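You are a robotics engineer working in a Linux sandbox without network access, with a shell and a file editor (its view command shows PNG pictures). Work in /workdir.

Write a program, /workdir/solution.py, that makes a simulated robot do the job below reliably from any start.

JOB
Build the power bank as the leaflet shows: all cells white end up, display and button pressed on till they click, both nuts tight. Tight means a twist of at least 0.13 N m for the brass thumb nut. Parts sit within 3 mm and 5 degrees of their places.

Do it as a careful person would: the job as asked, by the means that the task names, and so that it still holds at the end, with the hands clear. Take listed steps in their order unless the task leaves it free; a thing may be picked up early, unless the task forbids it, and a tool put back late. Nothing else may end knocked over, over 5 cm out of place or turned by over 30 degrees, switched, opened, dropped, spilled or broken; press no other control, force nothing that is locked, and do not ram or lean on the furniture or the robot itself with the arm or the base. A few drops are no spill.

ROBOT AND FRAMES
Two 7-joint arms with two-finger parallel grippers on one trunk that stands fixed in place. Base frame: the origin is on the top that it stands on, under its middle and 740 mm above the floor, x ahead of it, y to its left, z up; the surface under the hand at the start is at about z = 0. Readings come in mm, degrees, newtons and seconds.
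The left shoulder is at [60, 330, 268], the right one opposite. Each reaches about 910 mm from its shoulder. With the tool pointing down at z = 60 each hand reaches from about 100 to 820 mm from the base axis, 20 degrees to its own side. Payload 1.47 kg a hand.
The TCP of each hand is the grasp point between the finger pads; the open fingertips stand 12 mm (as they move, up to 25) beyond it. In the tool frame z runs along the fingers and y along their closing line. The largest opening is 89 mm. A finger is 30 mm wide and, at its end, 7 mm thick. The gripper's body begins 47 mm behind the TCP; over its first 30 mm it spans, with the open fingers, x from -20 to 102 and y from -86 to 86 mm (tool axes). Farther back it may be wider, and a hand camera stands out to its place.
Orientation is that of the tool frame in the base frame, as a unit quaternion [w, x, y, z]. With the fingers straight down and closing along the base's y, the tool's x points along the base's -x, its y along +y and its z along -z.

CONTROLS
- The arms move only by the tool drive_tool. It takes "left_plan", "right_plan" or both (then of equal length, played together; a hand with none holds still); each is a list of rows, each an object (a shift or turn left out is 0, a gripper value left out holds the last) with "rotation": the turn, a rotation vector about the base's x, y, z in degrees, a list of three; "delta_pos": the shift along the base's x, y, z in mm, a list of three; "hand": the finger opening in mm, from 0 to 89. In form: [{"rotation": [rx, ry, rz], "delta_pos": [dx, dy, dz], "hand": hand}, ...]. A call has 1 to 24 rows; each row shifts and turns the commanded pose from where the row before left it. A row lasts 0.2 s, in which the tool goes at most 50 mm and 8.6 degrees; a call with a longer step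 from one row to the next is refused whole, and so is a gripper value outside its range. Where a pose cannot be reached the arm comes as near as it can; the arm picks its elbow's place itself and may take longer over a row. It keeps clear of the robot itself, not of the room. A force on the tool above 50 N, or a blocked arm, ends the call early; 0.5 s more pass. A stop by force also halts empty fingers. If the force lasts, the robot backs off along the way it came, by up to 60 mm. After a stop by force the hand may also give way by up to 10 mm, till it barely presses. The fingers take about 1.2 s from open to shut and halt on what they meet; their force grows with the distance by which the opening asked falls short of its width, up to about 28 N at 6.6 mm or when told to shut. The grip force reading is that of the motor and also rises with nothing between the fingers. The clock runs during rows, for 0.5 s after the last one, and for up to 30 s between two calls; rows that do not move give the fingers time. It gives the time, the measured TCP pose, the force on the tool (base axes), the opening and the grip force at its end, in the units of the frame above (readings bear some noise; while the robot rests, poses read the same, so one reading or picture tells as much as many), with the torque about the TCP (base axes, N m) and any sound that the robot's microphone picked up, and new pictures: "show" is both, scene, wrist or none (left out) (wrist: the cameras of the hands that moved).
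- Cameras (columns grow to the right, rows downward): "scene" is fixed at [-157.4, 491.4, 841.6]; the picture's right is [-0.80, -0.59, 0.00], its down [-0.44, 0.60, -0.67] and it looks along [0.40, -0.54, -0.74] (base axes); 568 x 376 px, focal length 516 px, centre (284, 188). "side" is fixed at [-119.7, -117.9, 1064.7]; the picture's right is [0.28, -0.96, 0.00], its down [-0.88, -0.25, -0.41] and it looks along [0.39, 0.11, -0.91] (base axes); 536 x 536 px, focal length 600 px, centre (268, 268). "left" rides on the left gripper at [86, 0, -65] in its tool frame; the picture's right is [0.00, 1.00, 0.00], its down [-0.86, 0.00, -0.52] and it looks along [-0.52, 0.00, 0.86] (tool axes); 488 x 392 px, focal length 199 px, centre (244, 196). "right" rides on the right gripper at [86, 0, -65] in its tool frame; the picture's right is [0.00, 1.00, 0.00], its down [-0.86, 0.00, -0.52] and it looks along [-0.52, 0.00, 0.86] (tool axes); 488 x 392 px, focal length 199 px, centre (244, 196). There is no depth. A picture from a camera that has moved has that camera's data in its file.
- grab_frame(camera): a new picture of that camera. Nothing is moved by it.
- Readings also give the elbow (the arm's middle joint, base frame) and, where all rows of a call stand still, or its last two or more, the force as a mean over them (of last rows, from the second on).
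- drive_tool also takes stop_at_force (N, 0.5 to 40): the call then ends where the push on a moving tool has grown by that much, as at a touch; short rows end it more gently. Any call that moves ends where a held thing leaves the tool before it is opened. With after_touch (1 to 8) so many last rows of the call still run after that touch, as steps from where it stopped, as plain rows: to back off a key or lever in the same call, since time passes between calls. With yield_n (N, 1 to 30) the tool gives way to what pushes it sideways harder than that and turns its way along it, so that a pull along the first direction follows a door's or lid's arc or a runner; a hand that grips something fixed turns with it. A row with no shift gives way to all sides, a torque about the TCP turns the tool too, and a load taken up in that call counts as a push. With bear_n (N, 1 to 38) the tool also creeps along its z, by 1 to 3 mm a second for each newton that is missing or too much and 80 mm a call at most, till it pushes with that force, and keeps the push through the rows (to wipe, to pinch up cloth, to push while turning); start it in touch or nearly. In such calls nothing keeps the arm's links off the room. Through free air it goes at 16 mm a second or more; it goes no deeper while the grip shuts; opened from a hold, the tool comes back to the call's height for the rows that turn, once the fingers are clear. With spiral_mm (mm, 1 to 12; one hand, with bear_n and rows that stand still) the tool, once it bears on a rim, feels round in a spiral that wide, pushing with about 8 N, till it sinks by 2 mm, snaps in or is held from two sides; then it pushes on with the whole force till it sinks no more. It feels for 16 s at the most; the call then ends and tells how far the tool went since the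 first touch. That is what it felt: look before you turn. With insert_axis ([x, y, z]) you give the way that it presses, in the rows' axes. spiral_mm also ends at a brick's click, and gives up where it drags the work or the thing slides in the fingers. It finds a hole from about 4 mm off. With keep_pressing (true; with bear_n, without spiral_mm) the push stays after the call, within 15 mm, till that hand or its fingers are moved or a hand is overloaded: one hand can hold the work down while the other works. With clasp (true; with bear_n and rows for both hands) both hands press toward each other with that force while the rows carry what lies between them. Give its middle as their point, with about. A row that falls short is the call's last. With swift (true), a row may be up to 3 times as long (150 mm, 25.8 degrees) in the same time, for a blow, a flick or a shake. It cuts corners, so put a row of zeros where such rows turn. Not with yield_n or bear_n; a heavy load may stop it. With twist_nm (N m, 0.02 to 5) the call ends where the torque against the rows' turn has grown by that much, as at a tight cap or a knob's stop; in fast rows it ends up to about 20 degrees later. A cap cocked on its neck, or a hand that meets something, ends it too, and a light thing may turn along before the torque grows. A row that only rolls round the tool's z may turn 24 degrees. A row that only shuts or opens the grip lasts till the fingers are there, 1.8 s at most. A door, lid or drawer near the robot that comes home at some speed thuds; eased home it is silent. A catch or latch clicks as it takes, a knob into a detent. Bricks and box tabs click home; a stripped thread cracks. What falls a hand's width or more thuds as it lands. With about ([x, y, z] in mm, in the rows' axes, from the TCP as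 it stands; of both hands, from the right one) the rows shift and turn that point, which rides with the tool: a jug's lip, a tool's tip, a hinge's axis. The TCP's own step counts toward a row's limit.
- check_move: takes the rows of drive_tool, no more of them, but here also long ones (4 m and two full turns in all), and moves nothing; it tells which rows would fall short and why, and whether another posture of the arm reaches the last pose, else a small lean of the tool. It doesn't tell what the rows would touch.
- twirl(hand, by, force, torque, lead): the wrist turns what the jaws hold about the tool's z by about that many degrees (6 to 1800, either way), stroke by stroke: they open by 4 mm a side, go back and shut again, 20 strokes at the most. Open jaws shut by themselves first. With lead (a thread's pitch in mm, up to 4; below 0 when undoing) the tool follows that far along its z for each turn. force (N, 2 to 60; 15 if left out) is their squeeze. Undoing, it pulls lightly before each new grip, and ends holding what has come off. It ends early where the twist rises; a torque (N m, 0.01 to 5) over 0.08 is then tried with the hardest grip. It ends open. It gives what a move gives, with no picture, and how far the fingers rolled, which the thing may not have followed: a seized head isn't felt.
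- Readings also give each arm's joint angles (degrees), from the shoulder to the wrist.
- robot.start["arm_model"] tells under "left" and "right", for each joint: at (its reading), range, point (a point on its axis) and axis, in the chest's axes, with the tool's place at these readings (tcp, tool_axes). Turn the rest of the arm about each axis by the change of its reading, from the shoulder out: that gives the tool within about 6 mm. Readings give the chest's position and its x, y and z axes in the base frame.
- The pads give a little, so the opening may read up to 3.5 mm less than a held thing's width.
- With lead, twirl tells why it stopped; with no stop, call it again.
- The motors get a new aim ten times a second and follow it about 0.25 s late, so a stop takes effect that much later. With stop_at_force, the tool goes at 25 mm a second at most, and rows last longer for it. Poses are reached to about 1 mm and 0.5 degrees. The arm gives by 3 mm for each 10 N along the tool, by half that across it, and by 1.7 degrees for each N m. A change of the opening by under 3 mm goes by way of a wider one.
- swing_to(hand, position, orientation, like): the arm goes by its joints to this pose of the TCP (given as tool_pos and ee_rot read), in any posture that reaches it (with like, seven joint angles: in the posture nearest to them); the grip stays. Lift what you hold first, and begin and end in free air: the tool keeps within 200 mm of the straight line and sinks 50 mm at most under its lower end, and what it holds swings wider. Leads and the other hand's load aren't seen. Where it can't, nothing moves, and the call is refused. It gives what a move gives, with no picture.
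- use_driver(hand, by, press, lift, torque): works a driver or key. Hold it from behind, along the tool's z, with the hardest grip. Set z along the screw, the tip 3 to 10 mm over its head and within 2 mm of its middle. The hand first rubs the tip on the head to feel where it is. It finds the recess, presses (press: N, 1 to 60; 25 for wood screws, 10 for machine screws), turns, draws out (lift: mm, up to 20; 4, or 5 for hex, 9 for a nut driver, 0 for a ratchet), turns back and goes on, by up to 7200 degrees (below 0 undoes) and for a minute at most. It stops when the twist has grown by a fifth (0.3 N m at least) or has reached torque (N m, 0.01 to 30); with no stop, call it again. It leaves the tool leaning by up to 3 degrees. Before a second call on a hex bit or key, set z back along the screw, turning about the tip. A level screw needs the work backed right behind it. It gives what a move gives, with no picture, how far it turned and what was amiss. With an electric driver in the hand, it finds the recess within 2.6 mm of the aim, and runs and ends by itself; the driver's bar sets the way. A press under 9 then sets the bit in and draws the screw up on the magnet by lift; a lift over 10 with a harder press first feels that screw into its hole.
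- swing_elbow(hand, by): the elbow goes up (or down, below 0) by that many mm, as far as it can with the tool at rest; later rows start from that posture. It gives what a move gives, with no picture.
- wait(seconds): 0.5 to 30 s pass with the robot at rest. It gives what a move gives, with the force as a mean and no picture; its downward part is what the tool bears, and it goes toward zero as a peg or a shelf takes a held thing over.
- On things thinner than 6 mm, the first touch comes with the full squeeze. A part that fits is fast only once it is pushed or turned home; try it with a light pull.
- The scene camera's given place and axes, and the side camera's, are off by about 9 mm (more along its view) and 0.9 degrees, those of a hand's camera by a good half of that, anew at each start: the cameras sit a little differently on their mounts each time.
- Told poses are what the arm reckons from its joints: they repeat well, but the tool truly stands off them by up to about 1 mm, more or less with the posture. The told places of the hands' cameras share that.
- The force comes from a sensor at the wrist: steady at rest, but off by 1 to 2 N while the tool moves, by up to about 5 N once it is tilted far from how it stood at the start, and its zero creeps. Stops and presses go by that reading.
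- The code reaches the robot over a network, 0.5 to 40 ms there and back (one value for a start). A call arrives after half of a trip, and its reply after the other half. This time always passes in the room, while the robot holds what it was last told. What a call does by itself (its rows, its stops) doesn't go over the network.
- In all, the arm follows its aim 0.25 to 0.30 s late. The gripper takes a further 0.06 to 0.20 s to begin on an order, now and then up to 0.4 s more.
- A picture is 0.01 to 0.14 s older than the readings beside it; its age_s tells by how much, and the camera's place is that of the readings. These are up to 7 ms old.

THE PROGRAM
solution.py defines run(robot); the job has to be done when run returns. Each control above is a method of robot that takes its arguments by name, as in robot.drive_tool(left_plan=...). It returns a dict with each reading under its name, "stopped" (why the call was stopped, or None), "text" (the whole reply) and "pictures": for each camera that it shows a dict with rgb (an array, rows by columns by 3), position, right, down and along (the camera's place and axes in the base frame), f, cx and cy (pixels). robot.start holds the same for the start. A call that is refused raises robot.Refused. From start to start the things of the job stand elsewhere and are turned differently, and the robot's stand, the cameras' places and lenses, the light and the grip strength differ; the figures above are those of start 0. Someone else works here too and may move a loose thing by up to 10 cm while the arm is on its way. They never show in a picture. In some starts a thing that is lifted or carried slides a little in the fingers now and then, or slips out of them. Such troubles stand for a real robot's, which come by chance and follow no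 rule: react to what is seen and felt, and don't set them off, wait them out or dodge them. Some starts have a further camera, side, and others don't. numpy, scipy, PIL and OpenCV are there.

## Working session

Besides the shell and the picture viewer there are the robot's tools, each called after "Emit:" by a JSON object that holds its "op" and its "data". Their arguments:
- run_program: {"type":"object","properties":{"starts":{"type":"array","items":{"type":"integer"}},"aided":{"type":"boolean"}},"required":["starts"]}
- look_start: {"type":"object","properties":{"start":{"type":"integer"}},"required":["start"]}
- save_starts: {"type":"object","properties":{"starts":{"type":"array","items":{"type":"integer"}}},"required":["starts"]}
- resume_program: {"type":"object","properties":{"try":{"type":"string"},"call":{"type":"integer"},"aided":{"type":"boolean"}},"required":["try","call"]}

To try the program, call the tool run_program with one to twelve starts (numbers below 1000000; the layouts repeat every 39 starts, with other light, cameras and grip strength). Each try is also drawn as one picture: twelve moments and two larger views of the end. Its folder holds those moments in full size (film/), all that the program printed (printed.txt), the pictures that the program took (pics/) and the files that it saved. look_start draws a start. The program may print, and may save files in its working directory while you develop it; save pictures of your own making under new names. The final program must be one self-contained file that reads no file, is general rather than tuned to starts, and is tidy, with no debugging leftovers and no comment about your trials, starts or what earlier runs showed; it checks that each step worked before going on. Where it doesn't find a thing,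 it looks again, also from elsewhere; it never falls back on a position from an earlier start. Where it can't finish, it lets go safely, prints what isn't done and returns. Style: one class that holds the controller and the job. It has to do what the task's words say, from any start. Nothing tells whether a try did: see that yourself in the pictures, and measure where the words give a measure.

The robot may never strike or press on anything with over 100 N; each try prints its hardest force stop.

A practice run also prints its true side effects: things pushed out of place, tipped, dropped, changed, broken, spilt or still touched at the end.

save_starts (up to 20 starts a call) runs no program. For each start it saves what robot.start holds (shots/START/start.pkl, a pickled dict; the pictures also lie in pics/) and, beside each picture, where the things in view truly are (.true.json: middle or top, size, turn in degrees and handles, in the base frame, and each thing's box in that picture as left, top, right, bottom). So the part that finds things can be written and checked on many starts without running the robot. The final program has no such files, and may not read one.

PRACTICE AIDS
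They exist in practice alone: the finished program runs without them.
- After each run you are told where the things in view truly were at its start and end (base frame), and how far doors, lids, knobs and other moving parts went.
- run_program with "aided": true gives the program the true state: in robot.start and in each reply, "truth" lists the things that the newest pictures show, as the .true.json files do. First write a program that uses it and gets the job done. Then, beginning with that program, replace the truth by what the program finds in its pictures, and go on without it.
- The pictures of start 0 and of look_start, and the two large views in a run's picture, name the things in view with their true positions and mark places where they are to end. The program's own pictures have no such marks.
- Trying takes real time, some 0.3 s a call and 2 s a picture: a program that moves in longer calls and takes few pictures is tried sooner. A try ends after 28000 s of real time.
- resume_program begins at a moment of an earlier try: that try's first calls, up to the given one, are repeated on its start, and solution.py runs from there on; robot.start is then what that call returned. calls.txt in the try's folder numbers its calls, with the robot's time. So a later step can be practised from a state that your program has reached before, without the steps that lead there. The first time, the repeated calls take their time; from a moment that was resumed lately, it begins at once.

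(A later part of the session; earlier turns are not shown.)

Emit:
{"op": "run_program", "data": {"starts": [11,20,35,36,9,28,31,37], "aided": true}}

```text
start 11: the program ran to its end; ended at 359 s after 63 calls; force stops 0; side effects: none; picture: runs/044_start11/film.png
truly, at the start (base frame, mm): power bank base middle [181.0, 13.0, 54.0], turned -171.0 degrees; green contact plate middle [197.0, -111.0, 3.0], turned -85.0 degrees; black cell holder middle [419.0, -252.0, 12.0], turned -166.0 degrees; purple cell middle [305.0, 217.0, 33.0], turned -90.0 degrees; purple cell middle [305.0, 167.0, 33.0], turned -43.0 degrees; purple cell middle [337.0, 110.0, 33.0], turned 13.0 degrees; purple cell middle [313.0, -170.0, 33.0], turned 113.0 degrees; purple cell middle [292.0, 255.0, 33.0], turned 84.0 degrees; purple cell middle [255.0, 167.0, 33.0], turned 145.0 degrees; purple cell middle [255.0, 117.0, 33.0], turned -168.0 degrees; purple cell middle [280.0, -11.0, 33.0], turned 96.0 degrees; orange cell cap middle [584.0, -335.0, 7.0], turned -37.0 degrees; white spacer middle [253.0, -70.0, 5.0], turned -12.0 degrees; white spacer middle [270.0, -137.0, 5.0], turned -68.0 degrees; blue control board middle [388.0, 130.0, 15.0], turned -92.0 degrees; silver case middle [368.0, -11.0, 40.0], turned -55.0 degrees
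truly, at the end (base frame, mm): power bank base middle [181.0, 13.0, 54.0], turned -171.0 degrees; green contact plate middle [197.0, -111.0, 3.0], turned -85.0 degrees; black cell holder middle [419.0, -252.0, 12.0], turned -166.0 degrees; purple cell middle [305.0, 217.0, 33.0], turned -90.0 degrees; purple cell middle [305.0, 167.0, 33.0], turned -43.0 degrees; purple cell middle [337.0, 110.0, 33.0], turned 13.0 degrees; purple cell middle [313.0, -170.0, 33.0], turned 113.0 degrees; purple cell middle [292.0, 255.0, 33.0], turned 84.0 degrees; purple cell middle [255.0, 167.0, 33.0], turned 145.0 degrees; purple cell middle [255.0, 117.0, 33.0], turned -168.0 degrees; purple cell middle [280.0, -11.0, 33.0], turned 96.0 degrees; orange cell cap middle [584.0, -335.0, 7.0], turned -37.0 degrees; white spacer middle [253.0, -70.0, 5.0], turned -12.0 degrees; white spacer middle [270.0, -137.0, 5.0], turned -68.0 degrees; blue control board middle [388.0, 130.0, 15.0], turned -92.0 degrees; silver case middle [368.0, -11.0, 40.0], turned -55.0 degrees
Trouble: the arm cannot get down to the button that way.
Trouble: the arm cannot get down to the button that way.
Trouble: the arm cannot get down to the button that way.
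Trouble: the arm cannot get down to the button that way.
Trouble: the arm cannot get down to the button that way.
Trouble: the arm cannot get down to the button that way.
Trouble: the arm cannot get down to the button that way.
Trouble: the arm cannot get down to the button that way.
Trouble: the arm cannot get down to the button that way.
Trouble: the arm cannot get down to the button that way.

start 20: the program ran to its end; ended at 83 s after 30 calls; force stops 0; side effects: none; picture: runs/044_start20/film.png
truly, at the start (base frame, mm): power bank base middle [217.0, -37.0, 54.0], turned 165.0 degrees; green contact plate middle [98.0, -129.0, 3.0], turned -108.0 degrees; black cell holder middle [292.0, -173.0, 12.0], turned -84.0 degrees; purple cell middle [261.0, 350.0, 33.0], turned 170.0 degrees; purple cell middle [255.0, 217.0, 33.0], turned -43.0 degrees; purple cell middle [255.0, 167.0, 33.0], turned 4.0 degrees; purple cell middle [291.0, 143.0, 33.0], turned 1.0 degrees; purple cell middle [182.0, 324.0, 33.0], turned -110.0 degrees; purple cell middle [205.0, 217.0, 33.0], turned 145.0 degrees; purple cell middle [205.0, 167.0, 33.0], turned -168.0 degrees; purple cell middle [170.0, 76.0, 33.0], turned 145.0 degrees; orange cell cap middle [419.0, -140.0, 7.0], turned -85.0 degrees; white spacer middle [108.0, -246.0, 5.0], turned -39.0 degrees; white spacer middle [218.0, -249.0, 5.0], turned -25.0 degrees; blue control board middle [357.0, 183.0, 14.0], turned -89.0 degrees; silver case middle [390.0, -2.0, 40.0], turned -87.0 degrees
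truly, at the end (base frame, mm): power bank base middle [217.0, -37.0, 54.0], turned 165.0 degrees; green contact plate middle [98.0, -129.0, 3.0], turned -108.0 degrees; black cell holder middle [292.0, -173.0, 12.0], turned -84.0 degrees; purple cell middle [261.0, 350.0, 33.0], turned 170.0 degrees; purple cell middle [255.0, 217.0, 33.0], turned -43.0 degrees; purple cell middle [255.0, 167.0, 33.0], turned 4.0 degrees; purple cell middle [291.0, 143.0, 33.0], turned 1.0 degrees; purple cell middle [182.0, 324.0, 33.0], turned -110.0 degrees; purple cell middle [205.0, 217.0, 33.0], turned 145.0 degrees; purple cell middle [205.0, 167.0, 33.0], turned -168.0 degrees; purple cell middle [170.0, 76.0, 33.0], turned 145.0 degrees; orange cell cap middle [419.0, -140.0, 7.0], turned -85.0 degrees; white spacer middle [142.0, -170.0, 5.0], turned -37.0 degrees; white spacer middle [218.0, -249.0, 5.0], turned -25.0 degrees; blue control board middle [357.0, 183.0, 14.0], turned -89.0 degrees; silver case middle [390.0, -2.0, 40.0], turned -87.0 degrees
Trouble: the spacer is not where it was.

start 35: the program ran to its end; ended at 162 s after 52 calls; force stops 0; side effects: none; picture: runs/044_start35/film.png
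truly, at the start (base frame, mm): power bank base middle [249.0, -32.0, 54.0], turned -96.0 degrees; green contact plate middle [297.0, -191.0, 7.0], turned -104.0 degrees; black cell holder middle [390.0, -236.0, 12.0], turned -114.0 degrees; purple cell middle [305.0, 217.0, 33.0], turned -90.0 degrees; purple cell middle [349.0, 192.0, 33.0], turned -6.0 degrees; purple cell middle [305.0, 117.0, 33.0], turned 4.0 degrees; purple cell middle [399.0, -109.0, 33.0], turned -115.0 degrees; purple cell middle [255.0, 217.0, 33.0], turned 98.0 degrees; purple cell middle [339.0, 155.0, 33.0], turned -159.0 degrees; purple cell middle [255.0, 117.0, 33.0], turned -168.0 degrees; purple cell middle [179.0, 45.0, 33.0], turned 90.0 degrees; orange cell cap middle [617.0, -329.0, 7.0], turned 180.0 degrees; white spacer middle [500.0, -388.0, 5.0], turned 156.0 degrees; white spacer middle [40.0, -244.0, 5.0], turned -94.0 degrees; blue control board middle [152.0, 190.0, 7.0], turned -41.0 degrees; silver case middle [440.0, 2.0, 40.0], turned 100.0 degrees
truly, at the end (base frame, mm): power bank base middle [249.0, -32.0, 54.0], turned -96.0 degrees; green contact plate middle [297.0, -191.0, 7.0], turned -104.0 degrees; black cell holder middle [390.0, -236.0, 12.0], turned -114.0 degrees; purple cell middle [305.0, 217.0, 33.0], turned -90.0 degrees; purple cell middle [349.0, 192.0, 33.0], turned -6.0 degrees; purple cell middle [305.0, 117.0, 33.0], turned 4.0 degrees; purple cell middle [399.0, -109.0, 33.0], turned -115.0 degrees; purple cell middle [255.0, 217.0, 33.0], turned 98.0 degrees; purple cell middle [339.0, 155.0, 33.0], turned -159.0 degrees; purple cell middle [255.0, 117.0, 33.0], turned -168.0 degrees; purple cell middle [179.0, 45.0, 33.0], turned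 90.0 degrees; orange cell cap middle [617.0, -329.0, 7.0], turned 180.0 degrees; white spacer middle [500.0, -388.0, 5.0], turned 156.0 degrees; white spacer middle [330.0, -90.0, 5.0], turned 72.0 degrees; blue control board middle [152.0, 190.0, 7.0], turned -41.0 degrees; silver case middle [440.0, 2.0, 40.0], turned 100.0 degrees
Trouble: the arm cannot get down to the spacer that way.
Trouble: the arm cannot get down to the spacer that way.

start 36: the program ran to its end; ended at 478 s after 122 calls; force stops 0; side effects: none; picture: runs/044_start36/film.png
truly, at the start (base frame, mm): power bank base middle [408.0, -63.0, 54.0], turned 1.0 degrees; green contact plate middle [159.0, -146.0, 3.0], turned -93.0 degrees; black cell holder middle [394.0, -362.0, 12.0], turned 175.0 degrees; purple cell middle [255.0, 267.0, 33.0], turned -90.0 degrees; purple cell middle [255.0, 217.0, 33.0], turned -43.0 degrees; purple cell middle [255.0, 167.0, 33.0], turned 4.0 degrees; purple cell middle [255.0, 117.0, 33.0], turned 51.0 degrees; purple cell middle [256.0, 354.0, 33.0], turned -30.0 degrees; purple cell middle [205.0, 217.0, 33.0], turned 145.0 degrees; purple cell middle [205.0, 167.0, 33.0], turned -168.0 degrees; purple cell middle [205.0, 117.0, 33.0], turned -121.0 degrees; orange cell cap middle [217.0, -22.0, 7.0], turned 46.0 degrees; white spacer middle [388.0, -268.0, 5.0], turned 26.0 degrees; white spacer middle [150.0, -311.0, 5.0], turned -101.0 degrees; blue control board middle [77.0, 187.0, 7.0], turned 145.0 degrees; silver case middle [370.0, 56.0, 40.0], turned 148.0 degrees
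truly, at the end (base frame, mm): power bank base middle [408.0, -63.0, 54.0], turned 1.0 degrees; green contact plate middle [159.0, -146.0, 3.0], turned -93.0 degrees; black cell holder middle [394.0, -362.0, 12.0], turned 175.0 degrees; purple cell middle [255.0, 267.0, 33.0], turned -90.0 degrees; purple cell middle [255.0, 217.0, 33.0], turned -43.0 degrees; purple cell middle [255.0, 167.0, 33.0], turned 4.0 degrees; purple cell middle [255.0, 117.0, 33.0], turned 51.0 degrees; purple cell middle [256.0, 354.0, 33.0], turned -30.0 degrees; purple cell middle [205.0, 217.0, 33.0], turned 145.0 degrees; purple cell middle [205.0, 167.0, 33.0], turned -168.0 degrees; purple cell middle [205.0, 117.0, 33.0], turned -121.0 degrees; orange cell cap middle [217.0, -22.0, 7.0], turned 46.0 degrees; white spacer middle [388.0, -268.0, 5.0], turned 26.0 degrees; white spacer middle [150.0, -311.0, 5.0], turned -101.0 degrees; blue control board middle [77.0, 187.0, 7.0], turned 145.0 degrees; silver case middle [370.0, 56.0, 40.0], turned 148.0 degrees
Trouble: something is in the way of the fingers.
Trouble: the arm cannot get down to the spacer that way.
Trouble: the arm cannot get down to the spacer that way.
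Trouble: something is in the way of the fingers.
Trouble: something is in the way of the fingers.
Trouble: the button is not where it was.
Trouble: the arm cannot get down to the spacer that way.
Trouble: something is in the way of the fingers.
Trouble: the arm cannot get down to the spacer that way.
Trouble: the arm cannot get down to the spacer that way.

start 9: the program ran to its end; ended at 77 s after 31 calls; force stops 0; side effects: none; picture: runs/044_start9/film.png
truly, at the start (base frame, mm): power bank base middle [329.0, -81.0, 54.0], turned -93.0 degrees; green contact plate middle [241.0, -223.0, 10.0], turned -79.0 degrees; black cell holder middle [210.0, -384.0, 12.0], turned -90.0 degrees; purple cell middle [305.0, 218.0, 33.0], turned -90.0 degrees; purple cell middle [305.0, 167.0, 33.0], turned -43.0 degrees; purple cell middle [305.0, 118.0, 33.0], turned 4.0 degrees; purple cell middle [394.0, -117.0, 33.0], turned -166.0 degrees; purple cell middle [126.0, 261.0, 33.0], turned -174.0 degrees; purple cell middle [255.0, 167.0, 33.0], turned 145.0 degrees; purple cell middle [255.0, 118.0, 33.0], turned -168.0 degrees; purple cell middle [237.0, -33.0, 33.0], turned 99.0 degrees; orange cell cap middle [116.0, -157.0, 7.0], turned -33.0 degrees; white spacer middle [358.0, 13.0, 5.0], turned -86.0 degrees; white spacer middle [288.0, -413.0, 5.0], turned 129.0 degrees; blue control board middle [385.0, 192.0, 13.0], turned -102.0 degrees; silver case middle [139.0, -26.0, 40.0], turned 94.0 degrees
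truly, at the end (base frame, mm): power bank base middle [329.0, -81.0, 54.0], turned -93.0 degrees; green contact plate middle [241.0, -223.0, 10.0], turned -79.0 degrees; black cell holder middle [210.0, -384.0, 12.0], turned -90.0 degrees; purple cell middle [305.0, 218.0, 33.0], turned -90.0 degrees; purple cell middle [305.0, 167.0, 33.0], turned -43.0 degrees; purple cell middle [305.0, 118.0, 33.0], turned 4.0 degrees; purple cell middle [394.0, -117.0, 33.0], turned -166.0 degrees; purple cell middle [420.0, -10.0, 33.0], turned 157.0 degrees; purple cell middle [255.0, 167.0, 33.0], turned 145.0 degrees; purple cell middle [255.0, 118.0, 33.0], turned -168.0 degrees; purple cell middle [237.0, -33.0, 33.0], turned 99.0 degrees; orange cell cap middle [116.0, -157.0, 7.0], turned -33.0 degrees; white spacer middle [358.0, 13.0, 5.0], turned -86.0 degrees; white spacer middle [288.0, -413.0, 5.0], turned 129.0 degrees; blue control board middle [385.0, 192.0, 13.0], turned -102.0 degrees; silver case middle [139.0, -26.0, 40.0], turned 94.0 degrees

start 28: the program ran to its end; ended at 268 s after 123 calls; force stops 0; side effects: none; picture: runs/044_start28/film.png
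truly, at the start (base frame, mm): power bank base middle [353.0, -5.0, 54.0], turned 158.0 degrees; green contact plate middle [165.0, -148.0, 7.0], turned -62.0 degrees; black cell holder middle [301.0, -318.0, 12.0], turned 91.0 degrees; purple cell middle [255.0, 267.0, 33.0], turned -90.0 degrees; purple cell middle [255.0, 217.0, 33.0], turned -43.0 degrees; purple cell middle [255.0, 167.0, 33.0], turned 4.0 degrees; purple cell middle [456.0, 12.0, 33.0], turned -4.0 degrees; purple cell middle [137.0, 211.0, 33.0], turned -152.0 degrees; purple cell middle [205.0, 217.0, 33.0], turned 145.0 degrees; purple cell middle [205.0, 167.0, 33.0], turned -168.0 degrees; purple cell middle [205.0, 117.0, 33.0], turned -121.0 degrees; orange cell cap middle [317.0, -152.0, 7.0], turned -101.0 degrees; white spacer middle [274.0, 64.0, 5.0], turned 158.0 degrees; white spacer middle [417.0, -172.0, 5.0], turned -12.0 degrees; blue control board middle [328.0, 276.0, 11.0], turned 75.0 degrees; silver case middle [142.0, 27.0, 40.0], turned -161.0 degrees
truly, at the end (base frame, mm): power bank base middle [353.0, -5.0, 54.0], turned 158.0 degrees; green contact plate middle [165.0, -148.0, 7.0], turned -62.0 degrees; black cell holder middle [301.0, -318.0, 12.0], turned 91.0 degrees; purple cell middle [255.0, 267.0, 33.0], turned -90.0 degrees; purple cell middle [255.0, 217.0, 33.0], turned -43.0 degrees; purple cell middle [255.0, 167.0, 33.0], turned 4.0 degrees; purple cell middle [190.0, -60.0, 33.0], turned -122.0 degrees; purple cell middle [137.0, 211.0, 33.0], turned -152.0 degrees; purple cell middle [205.0, 217.0, 33.0], turned 145.0 degrees; purple cell middle [205.0, 167.0, 33.0], turned -168.0 degrees; purple cell middle [205.0, 117.0, 33.0], turned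 -121.0 degrees; orange cell cap middle [317.0, -152.0, 7.0], turned -101.0 degrees; white spacer middle [274.0, 64.0, 5.0], turned 158.0 degrees; white spacer middle [417.0, -172.0, 5.0], turned -12.0 degrees; blue control board middle [328.0, 276.0, 11.0], turned 75.0 degrees; silver case middle [142.0, 27.0, 40.0], turned -161.0 degrees

start 31: the program ran to its end; ended at 240 s after 101 calls; force stops 0; side effects: none; picture: runs/044_start31/film.png
truly, at the start (base frame, mm): power bank base middle [378.0, -299.0, 54.0], turned -28.0 degrees; green contact plate middle [271.0, -353.0, 8.0], turned -84.0 degrees; black cell holder middle [331.0, -539.0, 12.0], turned -81.0 degrees; purple cell middle [324.0, 56.0, 33.0], turned -111.0 degrees; purple cell middle [305.0, -33.0, 33.0], turned -43.0 degrees; purple cell middle [305.0, -82.0, 33.0], turned 4.0 degrees; purple cell middle [305.0, -133.0, 33.0], turned 51.0 degrees; purple cell middle [154.0, 38.0, 33.0], turned -98.0 degrees; purple cell middle [255.0, -33.0, 33.0], turned 145.0 degrees; purple cell middle [255.0, -82.0, 33.0], turned -168.0 degrees; purple cell middle [255.0, -133.0, 33.0], turned -121.0 degrees; orange cell cap middle [150.0, -443.0, 7.0], turned 32.0 degrees; white spacer middle [238.0, -210.0, 5.0], turned -16.0 degrees; white spacer middle [170.0, -298.0, 5.0], turned 83.0 degrees; blue control board middle [371.0, -121.0, 12.0], turned 97.0 degrees; silver case middle [488.0, -344.0, 40.0], turned -96.0 degrees
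truly, at the end (base frame, mm): power bank base middle [378.0, -299.0, 54.0], turned -28.0 degrees; green contact plate middle [271.0, -353.0, 8.0], turned -84.0 degrees; black cell holder middle [331.0, -539.0, 12.0], turned -81.0 degrees; purple cell middle [324.0, 56.0, 33.0], turned -111.0 degrees; purple cell middle [305.0, -33.0, 33.0], turned -43.0 degrees; purple cell middle [305.0, -82.0, 33.0], turned 4.0 degrees; purple cell middle [290.0, 100.0, 33.0], turned 27.0 degrees; purple cell middle [154.0, 38.0, 33.0], turned -98.0 degrees; purple cell middle [255.0, -33.0, 33.0], turned 145.0 degrees; purple cell middle [255.0, -82.0, 33.0], turned -168.0 degrees; purple cell middle [255.0, -133.0, 33.0], turned -121.0 degrees; orange cell cap middle [150.0, -443.0, 7.0], turned 32.0 degrees; white spacer middle [238.0, -210.0, 5.0], turned -16.0 degrees; white spacer middle [170.0, -298.0, 5.0], turned 83.0 degrees; blue control board middle [371.0, -121.0, 12.0], turned 97.0 degrees; silver case middle [488.0, -344.0, 40.0], turned -96.0 degrees

start 37: the program ran to its end; ended at 522 s after 218 calls; force stops 0; side effects: none; picture: runs/044_start37/film.png
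truly, at the start (base frame, mm): power bank base middle [234.0, -237.0, 54.0], turned -112.0 degrees; green contact plate middle [318.0, -457.0, 3.0], turned -110.0 degrees; black cell holder middle [339.0, -309.0, 12.0], turned -93.0 degrees; purple cell middle [305.0, 18.0, 33.0], turned -90.0 degrees; purple cell middle [305.0, -33.0, 33.0], turned -43.0 degrees; purple cell middle [305.0, -82.0, 33.0], turned 4.0 degrees; purple cell middle [408.0, -242.0, 33.0], turned 59.0 degrees; purple cell middle [132.0, 121.0, 33.0], turned 160.0 degrees; purple cell middle [255.0, -33.0, 33.0], turned 145.0 degrees; purple cell middle [255.0, -82.0, 33.0], turned -168.0 degrees; purple cell middle [255.0, -133.0, 33.0], turned -121.0 degrees; orange cell cap middle [577.0, -552.0, 7.0], turned 63.0 degrees; white spacer middle [164.0, -552.0, 5.0], turned 174.0 degrees; white spacer middle [396.0, -381.0, 5.0], turned -156.0 degrees; blue control board middle [387.0, -112.0, 13.0], turned 129.0 degrees; silver case middle [487.0, -198.0, 40.0], turned 88.0 degrees
truly, at the end (base frame, mm): power bank base middle [234.0, -237.0, 54.0], turned -112.0 degrees; green contact plate middle [318.0, -457.0, 3.0], turned -110.0 degrees; black cell holder middle [339.0, -309.0, 12.0], turned -93.0 degrees; purple cell middle [305.0, 18.0, 33.0], turned -90.0 degrees; purple cell middle [305.0, -33.0, 33.0], turned -43.0 degrees; purple cell middle [305.0, -82.0, 33.0], turned 4.0 degrees; purple cell middle [408.0, -242.0, 33.0], turned 59.0 degrees; purple cell middle [132.0, 121.0, 33.0], turned 160.0 degrees; purple cell middle [255.0, -33.0, 33.0], turned 145.0 degrees; purple cell middle [255.0, -82.0, 33.0], turned -168.0 degrees; purple cell middle [291.0, 99.0, 33.0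], turned -64.0 degrees; orange cell cap middle [577.0, -552.0, 7.0], turned 63.0 degrees; white spacer middle [164.0, -552.0, 5.0], turned 174.0 degrees; blue control board middle [387.0, -112.0, 13.0], turned 129.0 degrees; silver case middle [487.0, -198.0, 40.0], turned 88.0 degrees; grey top plate middle [485.0, -53.0, 12.0], turned -91.0 degrees
```

```bash
cd /workdir; for n in 11 20 35 36 9 28 31 37; do echo "#### $n"; cut -c1-170 runs/044_start$n/trace.txt | grep -v -e "refit .*t0.0) .* 0\.[4-9]" -e '^  load' -e '^  grip' -e '^  lay' -e '^  search' | head -22; done
```

```text
#### 11
  plan button (146.6 -331.1 0.0 y0.6 t0.0) right 23.1 58 11.2 (460.0 0.0 0.0 y105.0 t0.0) 51.4
  CHECK 8 right hand would fall short: row 6 (row 6: the arm would meet the robot's body; short by 13.0 mm and 0.0 degrees; no clear posture reaches the last pose from he
!! Trouble: the arm cannot get down to the button that way.
  plan button (146.2 -329.7 0.0 y0.6 t0.0) right 27.5 58 11.2 (460.0 0.0 0.0 y105.0 t0.0) 46.2
  CHECK 14 right hand would fall short: row 6 (row 6: the arm would meet the robot's body; short by 13.0 mm and 0.0 degrees; no clear posture reaches the last pose from h
!! Trouble: the arm cannot get down to the button that way.
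  plan button (146.6 -329.9 0.0 y0.6 t0.0) right 35.3 58 11.2 (460.0 0.0 0.0 y105.0 t0.0) 79.5
  CHECK 20 right hand would fall short: row 6 (row 6: the arm would meet the robot's body; short by 13.0 mm and 0.0 degrees; no clear posture reaches the last pose from h
!! Trouble: the arm cannot get down to the button that way.
  plan button (146.8 -329.7 0.0 y0.6 t0.0) right 43.2 58 11.2 (460.0 0.0 0.0 y105.0 t0.0) 114.3
  CHECK 26 right hand would fall short: row 6 (row 6: the arm would meet the robot's body; short by 13.0 mm and 0.0 degrees; no clear posture reaches the last pose from h
!! Trouble: the arm cannot get down to the button that way.
  plan button (146.4 -329.9 0.0 y0.6 t0.0) right 51.4 58 11.2 (460.0 0.0 0.0 y105.0 t0.0) 149.2
  CHECK 32 right hand would fall short: row 6 (row 6: the arm would meet the robot's body; short by 13.0 mm and 0.0 degrees; no clear posture reaches the last pose from h
!! Trouble: the arm cannot get down to the button that way.
  plan button (146.5 -329.8 0.0 y0.6 t0.0) right 59.3 58 11.2 (460.0 0.0 0.0 y105.0 t0.0) 184.1
  CHECK 38 right hand would fall short: row 6 (row 6: the arm would meet the robot's body; short by 13.0 mm and 0.0 degrees; no clear posture reaches the last pose from h
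!! Trouble: the arm cannot get down to the button that way.
  plan button (146.7 -329.7 0.0 y0.6 t0.0) right 67.2 58 11.2 (460.0 0.0 0.0 y105.0 t0.0) 218.9
  CHECK 44 right hand would fall short: row 6 (row 6: the arm would meet the robot's body; short by 13.0 mm and 0.0 degrees; no clear posture reaches the last pose from h
!! Trouble: the arm cannot get down to the button that way.
  plan button (146.4 -329.9 0.0 y0.6 t0.0) right 75.4 58 11.2 (460.0 0.0 0.0 y105.0 t0.0) 253.1
#### 20
  plan spacer (108.7 -245.5 0.1 y-0.2 t0.0) left 11.9 42 12 (220.0 40.0 0.0 y30.0 t0.0) 51.7
  refit spacer (108.8 -245.9 0.1 y-0.2 t0.0) [-0.01 0.02 0.00|0.00 0.00 -0.00] 0.31/94
  OFF 22 [ 154.    1.  -95.   40.   -6.   44. -141.] [ 124.    1.  -63.   39.   -8.   45. -141.]
  found spacer (142.4 -169.8 -0.2 y-0.0 t0.0) 0.75 0.82
!! Trouble: the spacer is not where it was.
  plan spacer (142.4 -169.8 -0.2 y-0.0 t0.0) left 2.2 0 12 None 82.6
RESULT spacer True
end 30 82.6 cpu 69
#### 35
  found cell (339.8 155.3 0.2 y0.0 t0.0) 0.37 0.95
  plan spacer (40.2 -243.5 -0.1 y-0.7 t0.0) left 16.4 25 12 (170.0 -60.0 0.0 y-60.0 t0.0) 187.4
  CHECK 9 left hand would fall short: row 6 (row 6: the arm would meet the robot's body; short by 22.0 mm and 0.0 degrees; no clear posture reaches the last pose from her
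!! Trouble: the arm cannot get down to the spacer that way.
  plan spacer (40.1 -243.9 -0.1 y-0.7 t0.0) left 23.8 35 12 (330.0 -50.0 0.0 y105.0 t0.0) 43.5
  CHECK 17 left hand would fall short: row 6 (row 6: the arm would meet the robot's body; short by 24.0 mm and 0.0 degrees; no clear posture reaches the last pose from he
!! Trouble: the arm cannot get down to the spacer that way.
  plan spacer (40.9 -243.4 -0.1 y-0.7 t0.0) left 27.7 50 12 (330.0 -90.0 0.0 y-120.0 t0.0) 82.8
  REFUSED 36 swing_to it found no way there; nothing moved [ 78.  -4. -35. 117. -27.  28.  21.]
  REFUSED 37 swing_to it found no way there; nothing moved [ 88. -14. -15. 102. -25.  64.  45.]
  REFUSED 38 swing_to it found no way there; nothing moved [ 80. -11. -23. 123. -32.  29. 117.]
  REFUSED 39 swing_to it found no way there; nothing moved [ 88.  13. -20.  90. -72.   1.  33.]
  REFUSED 40 swing_to it found no way there; nothing moved [ 77.  -6. -29.  85. -40.  32. 102.]
TRUTH [([330.0, -90.0, 5.0], 72.0, 0)]
  plan spacer (329.1 -90.3 -0.0 y-120.0 t0.0) left 1.2 0 12 None 161.5
RESULT spacer True
end 51 161.5 cpu 121
#### 36
  plan spacer (149.5 -311.0 0.2 y-0.2 t0.0) left 16.9 50 12 (280.0 -140.0 0.0 y-15.0 t0.0) 47.3
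!! Trouble: something is in the way of the fingers.
  plan spacer (150.3 -311.0 0.2 y-0.2 t0.0) left 21.9 35 12 (280.0 -140.0 0.0 y165.0 t0.0) 59.7
  CHECK 24 left hand would fall short: row 6 (row 6: the arm would meet the robot's body; short by 21.0 mm and 0.0 degrees; no clear posture reaches the last pose from he
!! Trouble: the arm cannot get down to the spacer that way.
  plan spacer (150.3 -311.1 0.2 y-0.2 t0.0) left 27.1 35 12 (280.0 -140.0 0.0 y165.0 t0.0) 98.7
  CHECK 30 left hand would fall short: row 6 (row 6: the arm would meet the robot's body; short by 21.0 mm and 0.0 degrees; no clear posture reaches the last pose from he
!! Trouble: the arm cannot get down to the spacer that way.
  plan spacer (150.2 -311.2 0.2 y-0.2 t0.0) left 34.2 50 12 (280.0 -140.0 0.0 y-15.0 t0.0) 133.5
!! Trouble: something is in the way of the fingers.
  plan spacer (150.0 -311.1 0.1 y-0.2 t0.0) left 39.3 50 12 (280.0 -140.0 0.0 y-15.0 t0.0) 188.9
!! Trouble: something is in the way of the fingers.
  plan spacer (150.3 -310.9 0.2 y-0.2 t0.0) left 44.2 58 12 (270.0 -100.0 0.0 y-30.0 t0.0) 240.1
  found button (117.6 -237.3 0.4 y-0.0 t0.0) 0.74 0.91
!! Trouble: the button is not where it was.
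  plan spacer (150.0 -310.6 0.1 y-0.2 t0.0) right 51.1 58 12 (270.0 -100.0 0.0 y120.0 t0.0) 302.3
  CHECK 89 right hand would fall short: row 6 (row 6: the arm would meet the robot's body; short by 19.0 mm and 0.0 degrees; no clear posture reaches the last pose from h
!! Trouble: the arm cannot get down to the spacer that way.
  plan spacer (149.6 -310.9 0.2 y-0.2 t0.0) right 56.9 50 12 (270.0 -100.0 0.0 y90.0 t0.0) 343.5
!! Trouble: something is in the way of the fingers.
  plan spacer (149.6 -311.5 0.1 y-0.2 t0.0) left 61.1 35 12 (280.0 -140.0 0.0 y165.0 t0.0) 395.4
  CHECK 116 left hand would fall short: row 6 (row 6: the arm would meet the robot's body; short by 21.0 mm and 0.0 degrees; no clear posture reaches the last pose from h
#### 9
  plan cell (126.1 261.9 -0.0 y-1.8 t0.0) right 9.4 35 18.2 (420.0 -10.0 0.0 y-90.0 t0.0) 53.8
TRUTH [([420.0, -10.0, 33.0], 157.0, 0)]
  plan cell (420.5 -9.7 0.0 y-75.0 t0.0) right 1.3 0 18.2 None 77.4
RESULT cell True
end 30 77.4 cpu 58
#### 28
=== topple 0 62.3
TRUTH [([400.0, 100.0, 9.0], -74.0, 90)]
  found fallen cell (400.7 100.8 0.0 y15.9 t0.0) 0.80 0.98
  white end 0.16
  white end 0.25
  white end 0.41
  white end -0.11
  white end 0.15
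  white end -0.36
  white end -0.19
  white end -0.08
  white end 0.15
  white end -0.39
  white end -0.17
  white end -0.17
  white end -0.17
  white end -0.1
  white end -0.49
  white end -0.17
  white end -0.77
  plan fallen cell (400.7 100.8 0.0 y-164.1 t0.0) right 10.3 45 18.2 (190.0 -60.0 0.0 y-180.0 t0.0) 185.7
TRUTH [([190.0, -60.0, 33.0], -122.0, 0)]
#### 31
=== topple 0 74.8
  OFF 1 [  54.    1.   -6.   40.    5.   76. -127.] [  33.    2.   16.   40.    3.   76. -126.]
TRUTH [([239.0, -629.0, 9.0], -61.0, 90)]
  found fallen cell (239.7 -629.6 0.0 y28.7 t0.0) 0.66 0.98
  white end -0.25
  white end -0.52
  plan fallen cell (239.7 -629.6 0.0 y-151.3 t0.0) right 23.6 0 18.2 (490.0 50.0 0.0 y-75.0 t0.0) 103.3
  slid? 0.17 0.31 [-4.60 -0.01 5.38|-0.00 -3.90 0.09]
TRUTH [([490.0, 49.0, 9.0], 15.0, 90)]
  plan fallen cell (490.3 49.6 0.0 y-75.4 t0.0) right 4.6 45 18.2 (290.0 100.0 0.0 y-75.0 t0.0) 169.1
TRUTH [([324.0, 56.0, 33.0], -111.0, 0), ([290.0, 100.0, 33.0], 27.0, 180)]
  plan cell (290.1 100.4 0.1 y-75.0 t0.0) right 1.6 0 18.2 None 240.0
RESULT cell True
end 98 240.0 cpu 93
#### 37
=== topple 0 61.4
TRUTH [([460.0, -649.0, 9.0], -103.0, 90)]
  found fallen cell (459.8 -648.8 0.0 y166.8 t0.0) 0.72 0.94
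  white end -0.05
  white end -0.03
  white end 0.49
  white end 1.0
  plan fallen cell (459.8 -648.8 0.0 y166.8 t0.0) right 8.3 45 18.2 (170.0 -30.0 0.0 y-135.0 t0.0) 113.2
TRUTH [([171.0, -30.0, 33.0], -41.0, 0)]
  plan cell (170.6 -30.8 -0.3 y-120.0 t0.0) left 2.7 0 18.2 None 197.2
RESULT cell True
=== topple 1 197.2
TRUTH [([190.0, 220.0, 9.0], 1.0, 90)]
  found fallen cell (189.9 220.1 0.0 y90.5 t0.0) 0.71 0.98
  white end 0.51
  plan button (279.7 -338.9 0.1 y-0.2 t0.0) left 30.8 20 11.2 (170.0 -60.0 0.0 y-30.0 t0.0) 276.2
  slid? 0.58 0.7 [-1.50 0.13 4.06|-0.04 -1.34 -0.00]
TRUTH []
  plan fallen cell (189.9 220.1 0.0 y90.5 t0.0) right 26.2 0 18.2 (200.0 80.0 0.0 y30.0 t0.0) 356.9
  slid? 0.23 0.35 [1.85 -0.02 2.88|0.01 -0.16 -0.11]
TRUTH [([199.0, 80.0, 9.0], -60.0, 90)]
  plan fallen cell (200.2 80.4 0.0 y29.9 t0.0) left 6.4 45 18.2 (490.0 50.0 0.0 y30.0 t0.0) 435.7
```

```bash
cd /workdir && ls && wc -l src/*.py && cat build.sh && cat exp_run.py
```

```text
__pycache__
allpos.py
bound.pkl
build.sh
bundle0.py
bundle1.py
bundle2.py
calib0.pkl
carve.pkl
carve.py
carvev.py
ck.py
ck2.py
ck3.py
ck4.py
ck5.py
ck6.py
ck7.py
cols.py
core.py
d1.txt
d2.txt
data.py
det1.py
det2.py
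det3.py
dev.py
dev_load.py
dims.py
dry.py
dry1.txt
dry2.txt
dryt.py
ed.py
exp_a.py
exp_b.py
exp_ck.py
exp_collect.py
exp_fall.py
exp_lib.py
exp_run.py
exp_sp.py
exp_survey.py
exp_sw.py
fc.py
fc2.py
fc3.py
fing.py
g31.py
gaps.py
ih.py
kin0.py
lg.py
lib0.py
lib1.py
m1.py
models0.py
mv.py
nb.py
off.py
ortho.py
p11.py
parts1.py
pics
poses1.pkl
post.py
runs
shots
slides.py
solution.py
sph.py
src
src_v1
src_v2
src_v3
src_v4
start0
t1.py
t2.py
t3.py
t4.py
t5.py
t6.py
t7.py
t8.py
t9.py
t_fall.py
t_near.py
tools.py
tr.sh
tries.py
v
vd.py
we.py
why.py
why2.py
   115 src/10_geometry.py
   140 src/20_robot.py
   163 src/30_edges.py
   181 src/35_parts.py
   264 src/40_finding.py
   303 src/50_motion.py
   222 src/60_seeing.py
   530 src/70_handling.py
  1918 total
#!/bin/bash
cd /workdir; cat src/*.py > core.py
if [ -n "$1" ]; then cat core.py dev.py "$@" > solution.py; else cp core.py solution.py; fi
python3 -m py_compile solution.py && wc -l solution.py; date
def run(robot):
    import traceback
    b=PowerBankBuilder(robot)
    try: b.build()
    except Exception as e:
        tprint(traceback.format_exc()); _print('CRASH',repr(e)[:100])
    finally: _save(b); tprint('end',b.ncall,b.readings.get('time'),'cpu %.0f'%_time.process_time())
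```

```bash
cd /workdir && cat src/10_geometry.py src/20_robot.py
```

```text
import cv2
import numpy as np
from scipy.spatial.transform import Rotation
from types import SimpleNamespace

# ----------------------------------------------------------------------------------------------
# Poses (4 x 4, mm and degrees) and solids
# ----------------------------------------------------------------------------------------------

HANDS = ("left", "right")
DOWN = np.diag([-1.0, 1.0, -1.0, 1.0])


def shift(x=0.0, y=0.0, z=0.0):
    pose = np.eye(4)
    pose[:3, 3] = x, y, z
    return pose


def turn(x=0.0, y=0.0, z=0.0):
    pose = np.eye(4)
    pose[:3, :3] = Rotation.from_rotvec([x, y, z], degrees=True).as_matrix()
    return pose


def inverse(pose):
    result = np.eye(4)
    result[:3, :3] = pose[:3, :3].T
    result[:3, 3] = -pose[:3, :3].T @ pose[:3, 3]
    return result


def apply(pose, points):
    """Points (n, 3) moved by one pose, or by each of a stack of poses."""
    return np.asarray(points) @ np.swapaxes(pose[..., :3, :3], -1, -2) + pose[..., None, :3, 3]


def step_between(start, end):
    """Shift and rotation vector from one pose to another, in the axes that both are given in."""
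    rotation = Rotation.from_matrix(end[:3, :3] @ start[:3, :3].T).as_rotvec(degrees=True)
    return end[:3, 3] - start[:3, 3], rotation


def stepped(pose, delta, rotation):
    result = turn(*rotation) @ pose
    result[:3, 3] = pose[:3, 3] + delta
    return result


def poses_between(start, end, mm, degrees):
    delta, rotation = step_between(start, end)
    count = max(1, int(np.ceil(max(np.linalg.norm(delta) / mm, np.linalg.norm(rotation) / degrees))))
    return [stepped(start, delta * k / count, rotation * k / count) for k in range(1, count + 1)]


def yaw_of(pose):
    return np.degrees(np.arctan2(pose[1, 0], pose[0, 0]))


def tilt_of(pose):
    return np.degrees(np.arccos(np.clip(abs(pose[2, 2]), 0, 1)))


def level(pose, z=None):
    """The upright pose at the same place and with the same yaw."""
    return shift(pose[0, 3], pose[1, 3], pose[2, 3] if z is None else z) @ turn(z=yaw_of(pose))


def distance(a, b):
    return float(np.linalg.norm(a[:3, 3] - b[:3, 3]))


def prism(length, width, bottom, top, radius=0.0, x=0.0, y=0.0):
    """An upright block with rounded corners; a cylinder if the radius is half its width."""
    return SimpleNamespace(pose=shift(x, y, (bottom + top) / 2), radius=radius,
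                           half=np.array([length, width, top - bottom]) / 2)


def cylinder(diameter, bottom, top, x=0.0, y=0.0):
    return prism(diameter, diameter, bottom, top, diameter / 2, x, y)


def placed(pose, solids):
    return [SimpleNamespace(pose=pose @ s.pose, radius=s.radius, half=s.half) for s in solids]


def depth_outside(solid, points):
    """Signed distance of points from a solid."""
    local = np.abs((points - solid.pose[:3, 3]) @ solid.pose[:3, :3]) - solid.half
    x, y, z = local[..., 0] + solid.radius, local[..., 1] + solid.radius, local[..., 2]
    flat = np.hypot(np.maximum(x, 0), np.maximum(y, 0)) + np.minimum(np.maximum(x, y), 0) - solid.radius
    return np.hypot(np.maximum(flat, 0), np.maximum(z, 0)) + np.minimum(np.maximum(flat, z), 0)


def gap_to(solids, centres, radii, limit=40.0):
    """Smallest gap, up to limit, between the solids and each set of balls (..., n, 3)."""
    gap = np.full(centres.shape[:-2], limit)
    low, high = centres.reshape(-1, 3).min(0), centres.reshape(-1, 3).max(0)
    for solid in solids:
        reach = np.abs(solid.pose[:3, :3]) @ solid.half + limit + np.max(radii)
        if (solid.pose[:3, 3] + reach > low).all() and (solid.pose[:3, 3] - reach < high).all():
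            gap = np.minimum(gap, (depth_outside(solid, centres) - radii).min(-1))
    return gap


def gap_between(centres, radii, others, other_radii):
    """Smallest gap between two sets of balls."""
    apart = np.linalg.norm(centres[..., :, None, :] - others[..., None, :, :], axis=-1)
    return (apart - radii[:, None] - other_radii).min((-1, -2))


def grid(*axes):
    return np.stack(np.meshgrid(*axes, indexing="ij"), -1).reshape(-1, len(axes)).astype(float)


# ----------------------------------------------------------------------------------------------
# The robot's shape and kinematics
# ----------------------------------------------------------------------------------------------

# Balls that cover the right arm with all joints at zero: link, centre from the arm's foot, radius.
ARM_BALLS = np.array([
    (1, 0, 0, 267, 52), (2, 0, 72, 267, 52), (2, 0, 72, 330, 50), (2, 0, 72, 390, 55), (2, 0, 0, 435, 48),
    (3, 5, 0, 480, 46), (3, 30, 0, 525, 48), (3, 52, 15, 561, 52),
    (4, 52, -72, 561, 62), (4, 15, -68, 600, 56), (4, -25, -62, 640, 56), (4, -25, -15, 675, 46),
    (4, -25, 0, 715, 44), (5, -25, 0, 750, 42), (5, -25, -35, 795, 42), (5, -25, -70, 845, 38),
    (5, -25, -70, 903, 45), (6, -25, 5, 903, 48), (6, -65, 0, 903, 45), (6, -101, 0, 895, 52),
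    (6, -101, 0, 950, 42), (7, -101, 0, 985, 44)], float)
ARM_LINKS, ARM_RADII = ARM_BALLS[:, 0].astype(int), ARM_BALLS[:, 4]
ARM_FOOT = [cylinder(130, 0, 14), cylinder(96, 0, 267), prism(60, 60, 0, 60, 10, x=-60)]
FOOT_HULL = np.array([(16, 0, 69, 58), (14, 0, 147, 47), (-10, 0, 149, 56), (3, 0, 270, 63)], float)
CAMERA_POST = [cylinder(100, 0, 70), prism(172, 76, 60, 150, 25, x=-20)] + placed(
    shift(-15, 0, 150) @ turn(y=-14), [cylinder(44, 0, 640), prism(150, 150, 590, 740, 20)])
NOMINAL_MOUNT = np.array([[0, -0.8559, -0.5172, 86], [1, 0, 0, 0], [0, -0.5172, 0.8559, -65], [0, 0, 0, 1.0]])


def tip_reach(opening):
    """How far the fingertips stand beyond the TCP; the fingers move on an arc."""
    return np.sqrt(55.0 ** 2 - ((opening - 17.0) / 2) ** 2) - 29.8


def gripper_balls(opening):
    """Balls (x, y, z, radius) that cover the gripper in the tool frame, finest at the fingertips."""
    inner, tip = opening / 2, tip_reach(opening)
    elbow = np.array([np.interp(opening, (10, 45, 89), v) for v in ((51, 67, 82), (-44, -53, -71))])
    knuckle = np.array([inner + 11, tip - 47])
    across = np.linspace(-15, 15, 6)
    half = [grid(across, (inner + 1, inner + 6), (tip - 1, tip - 7), [1]),
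            grid(across[[0, 2, 3, 5]], (inner + 2, inner + 10.5), (tip - 16, tip - 26, tip - 36), [2]),
            grid((-8, 8), [knuckle[0]], [knuckle[1]], [9]),
            [(0, *(knuckle + (elbow - knuckle) * s), 12.5) for s in (0.3, 0.55, 0.8, 1.0)],
            grid((-10, 10), (14, 40), [-60], [13]), [(22, 10, -64, 13)], grid([0], [26], (-80, -110, -140), [32]),
            grid((-47,), [7], (-95, -115), [13]), grid((90, 104), [6], (-78, -88), [12])]
    half = np.concatenate([np.asarray(part, float) for part in half])
    middle = [(-10, 0, -60, 13), (10, 0, -60, 13), (0, 0, -125, 38), (0, 0, -165, 44),
              (45, 0, -114, 8), (62, 0, -104, 8), (77, 0, -95, 8)]
    return np.concatenate([half, half * (1, -1, 1, 1), middle])


def gripper_hull(opening):
    """Coarse balls round the gripper that the robot does not let into FOOT_HULL or into an arm."""
    tip = tip_reach(opening)
    half = np.array([(0, opening / 2 + 3, tip - 12, 30), (0, 0.39 * opening + 7, tip - 35, 33),
                     (0, 0.39 * opening + 47, tip - 84, 19)])
    return np.concatenate([half, half * (1, -1, 1, 1), [(-6, 0, -103, 61), (84, 0, -84, 36)]])


def gripper_blinds(opening):
    """Blocks that stand for the gripper where it hides things from its own camera."""
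    inner, tip = opening / 2 - 0.5, tip_reach(opening) - 2
    fingers = [block for side in (-1, 1) for block in (
        prism(32, 13, tip - 41, tip, y=side * (inner + 6.5)), prism(32, 60, -80, tip - 33, y=side * (inner + 33)))]
    return fingers + [prism(50, 110, -160, -47)]


def link_poses(points, axes, angles):
    """Displacement (n, 8, 4, 4) of each link for n sets of joint angles."""
    angles = np.radians(np.atleast_2d(angles))[..., None, None]
    cross = np.cross(np.eye(3), axes[:, None])
    joints = np.tile(np.eye(4), (len(angles), 7, 1, 1))
    joints[..., :3, :3] += np.sin(angles) * cross + (1 - np.cos(angles)) * (cross @ cross)
    joints[..., :3, 3] = points - (joints[..., :3, :3] @ points[..., None])[..., 0]
    links = [np.broadcast_to(np.eye(4), joints[:, 0].shape)]
    for k in range(7):
        links.append(links[-1] @ joints[:, k])
    return np.stack(links, 1)


def arm_from(model, chest):
    """The arm's description, brought to the posture with all joints at zero."""
    axes = np.array(model["axis"]) / np.linalg.norm(model["axis"], axis=1)[:, None]
    points = np.array(model["point"]) + chest
    links = link_poses(points, axes, -np.array(model["at"]))[0]
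    tool = shift(*(model["tcp"] + chest))
    tool[:3, :3] = Rotation.from_matrix(np.array(model["tool_axes"]).T).as_matrix()
    side = np.sign(axes[0, 2])
    foot = points[0] * (1, 1, 0)
    return SimpleNamespace(points=apply(links[1:], points[:, None])[:, 0], tool=links[7] @ tool,
                           axes=(links[1:, :3, :3] @ axes[..., None])[..., 0], side=side, foot=foot,
                           limits=np.array(model["range"]), balls=ARM_BALLS[:, 1:4] * (1, side, 1) + foot)


def arm_state(arm, angles):
    """Tool poses and the centres of the arm's balls for sets of joint angles."""
    links = link_poses(arm.points, arm.axes, angles)
    return links[:, 7] @ arm.tool, apply(links[:, ARM_LINKS], arm.balls[:, None])[:, :, 0]


def solve_joints(arm, target, angles, rounds):
    """Moves each set of joint angles to the target by the least motion; tells which got there."""
    angles = np.array(angles, float).reshape(-1, 7)
    for _ in range(rounds + 1):
        links = link_poses(arm.points, arm.axes, angles)
        tool = links[:, 7] @ arm.tool
        axes = (links[:, 1:, :3, :3] @ arm.axes[..., None])[..., 0]
        lever = tool[:, None, :3, 3] - apply(links[:, 1:], arm.points[:, None])[:, :, 0]
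        columns = np.concatenate([np.cross(axes, lever) / 300, axes], -1)
        rotation = Rotation.from_matrix(target[:3, :3] @ tool[:, :3, :3].transpose(0, 2, 1)).as_rotvec()
        error = np.c_[(target[:3, 3] - tool[:, :3, 3]) / 300, rotation]
        normal = columns.transpose(0, 2, 1) @ columns + 1e-4 * np.eye(6)
        change = (columns @ np.linalg.solve(normal, error[..., None]))[..., 0]
        angles += np.degrees(change / np.maximum(1, np.abs(change).max(1) / 0.5)[:, None])
    return angles, np.linalg.norm(error, axis=1) < 2e-3


def postures_for(arm, target, near):
    """Distinct postures in which the arm reaches the target, the elbow swung to various sides."""
    offset = target[:3, 3] - 200 * target[:3, 2] - arm.foot
    heading = np.degrees(np.arctan2(offset[1] * arm.side, offset[0]))
    seeds = [(heading - swivel * share, lean, swivel, 120, 0, 70, 0)
             for swivel, share in ((0, 0), (25, 0), (-25, 0), (45, 0.6), (-45, 0.6), (90, 0.6), (-90, 0.6))
             for lean in (-25, 30)]
    if np.hypot(*offset[:2]) < 330:
        seeds += [(heading - swivel, 10, swivel, 150, flip, -20, 0)
                  for swivel in (0, 70, -70) for flip in (150, -150, 100, -100)]
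    seeds = np.array(seeds + [near], float)
    tools = arm_state(arm, seeds)[0][:, :3]
    roll = np.arctan2(tools[..., 1] @ target[:3, 0], tools[..., 0] @ target[:3, 0])
    seeds[:, 6] += np.degrees(roll) * arm.side
    angles, reached = solve_joints(arm, target, seeds, 14)
    angles[:, ::2] = (angles[:, ::2] + 180) % 360 - 180
    distinct = []
    for posture in angles[reached & (joint_room(arm, angles) > 3)]:
        if all(np.abs(posture - other).max() > 8 for other in distinct):
            distinct.append(posture)
    return np.array(distinct).reshape(-1, 7)


def joint_room(arm, angles):
    return np.minimum(angles - arm.limits[:, 0], arm.limits[:, 1] - angles).min(-1)


def joint_line(start, end, degrees=3.0):
    return np.linspace(start, end, 2 + int(np.abs(end - start).max() / degrees))
```

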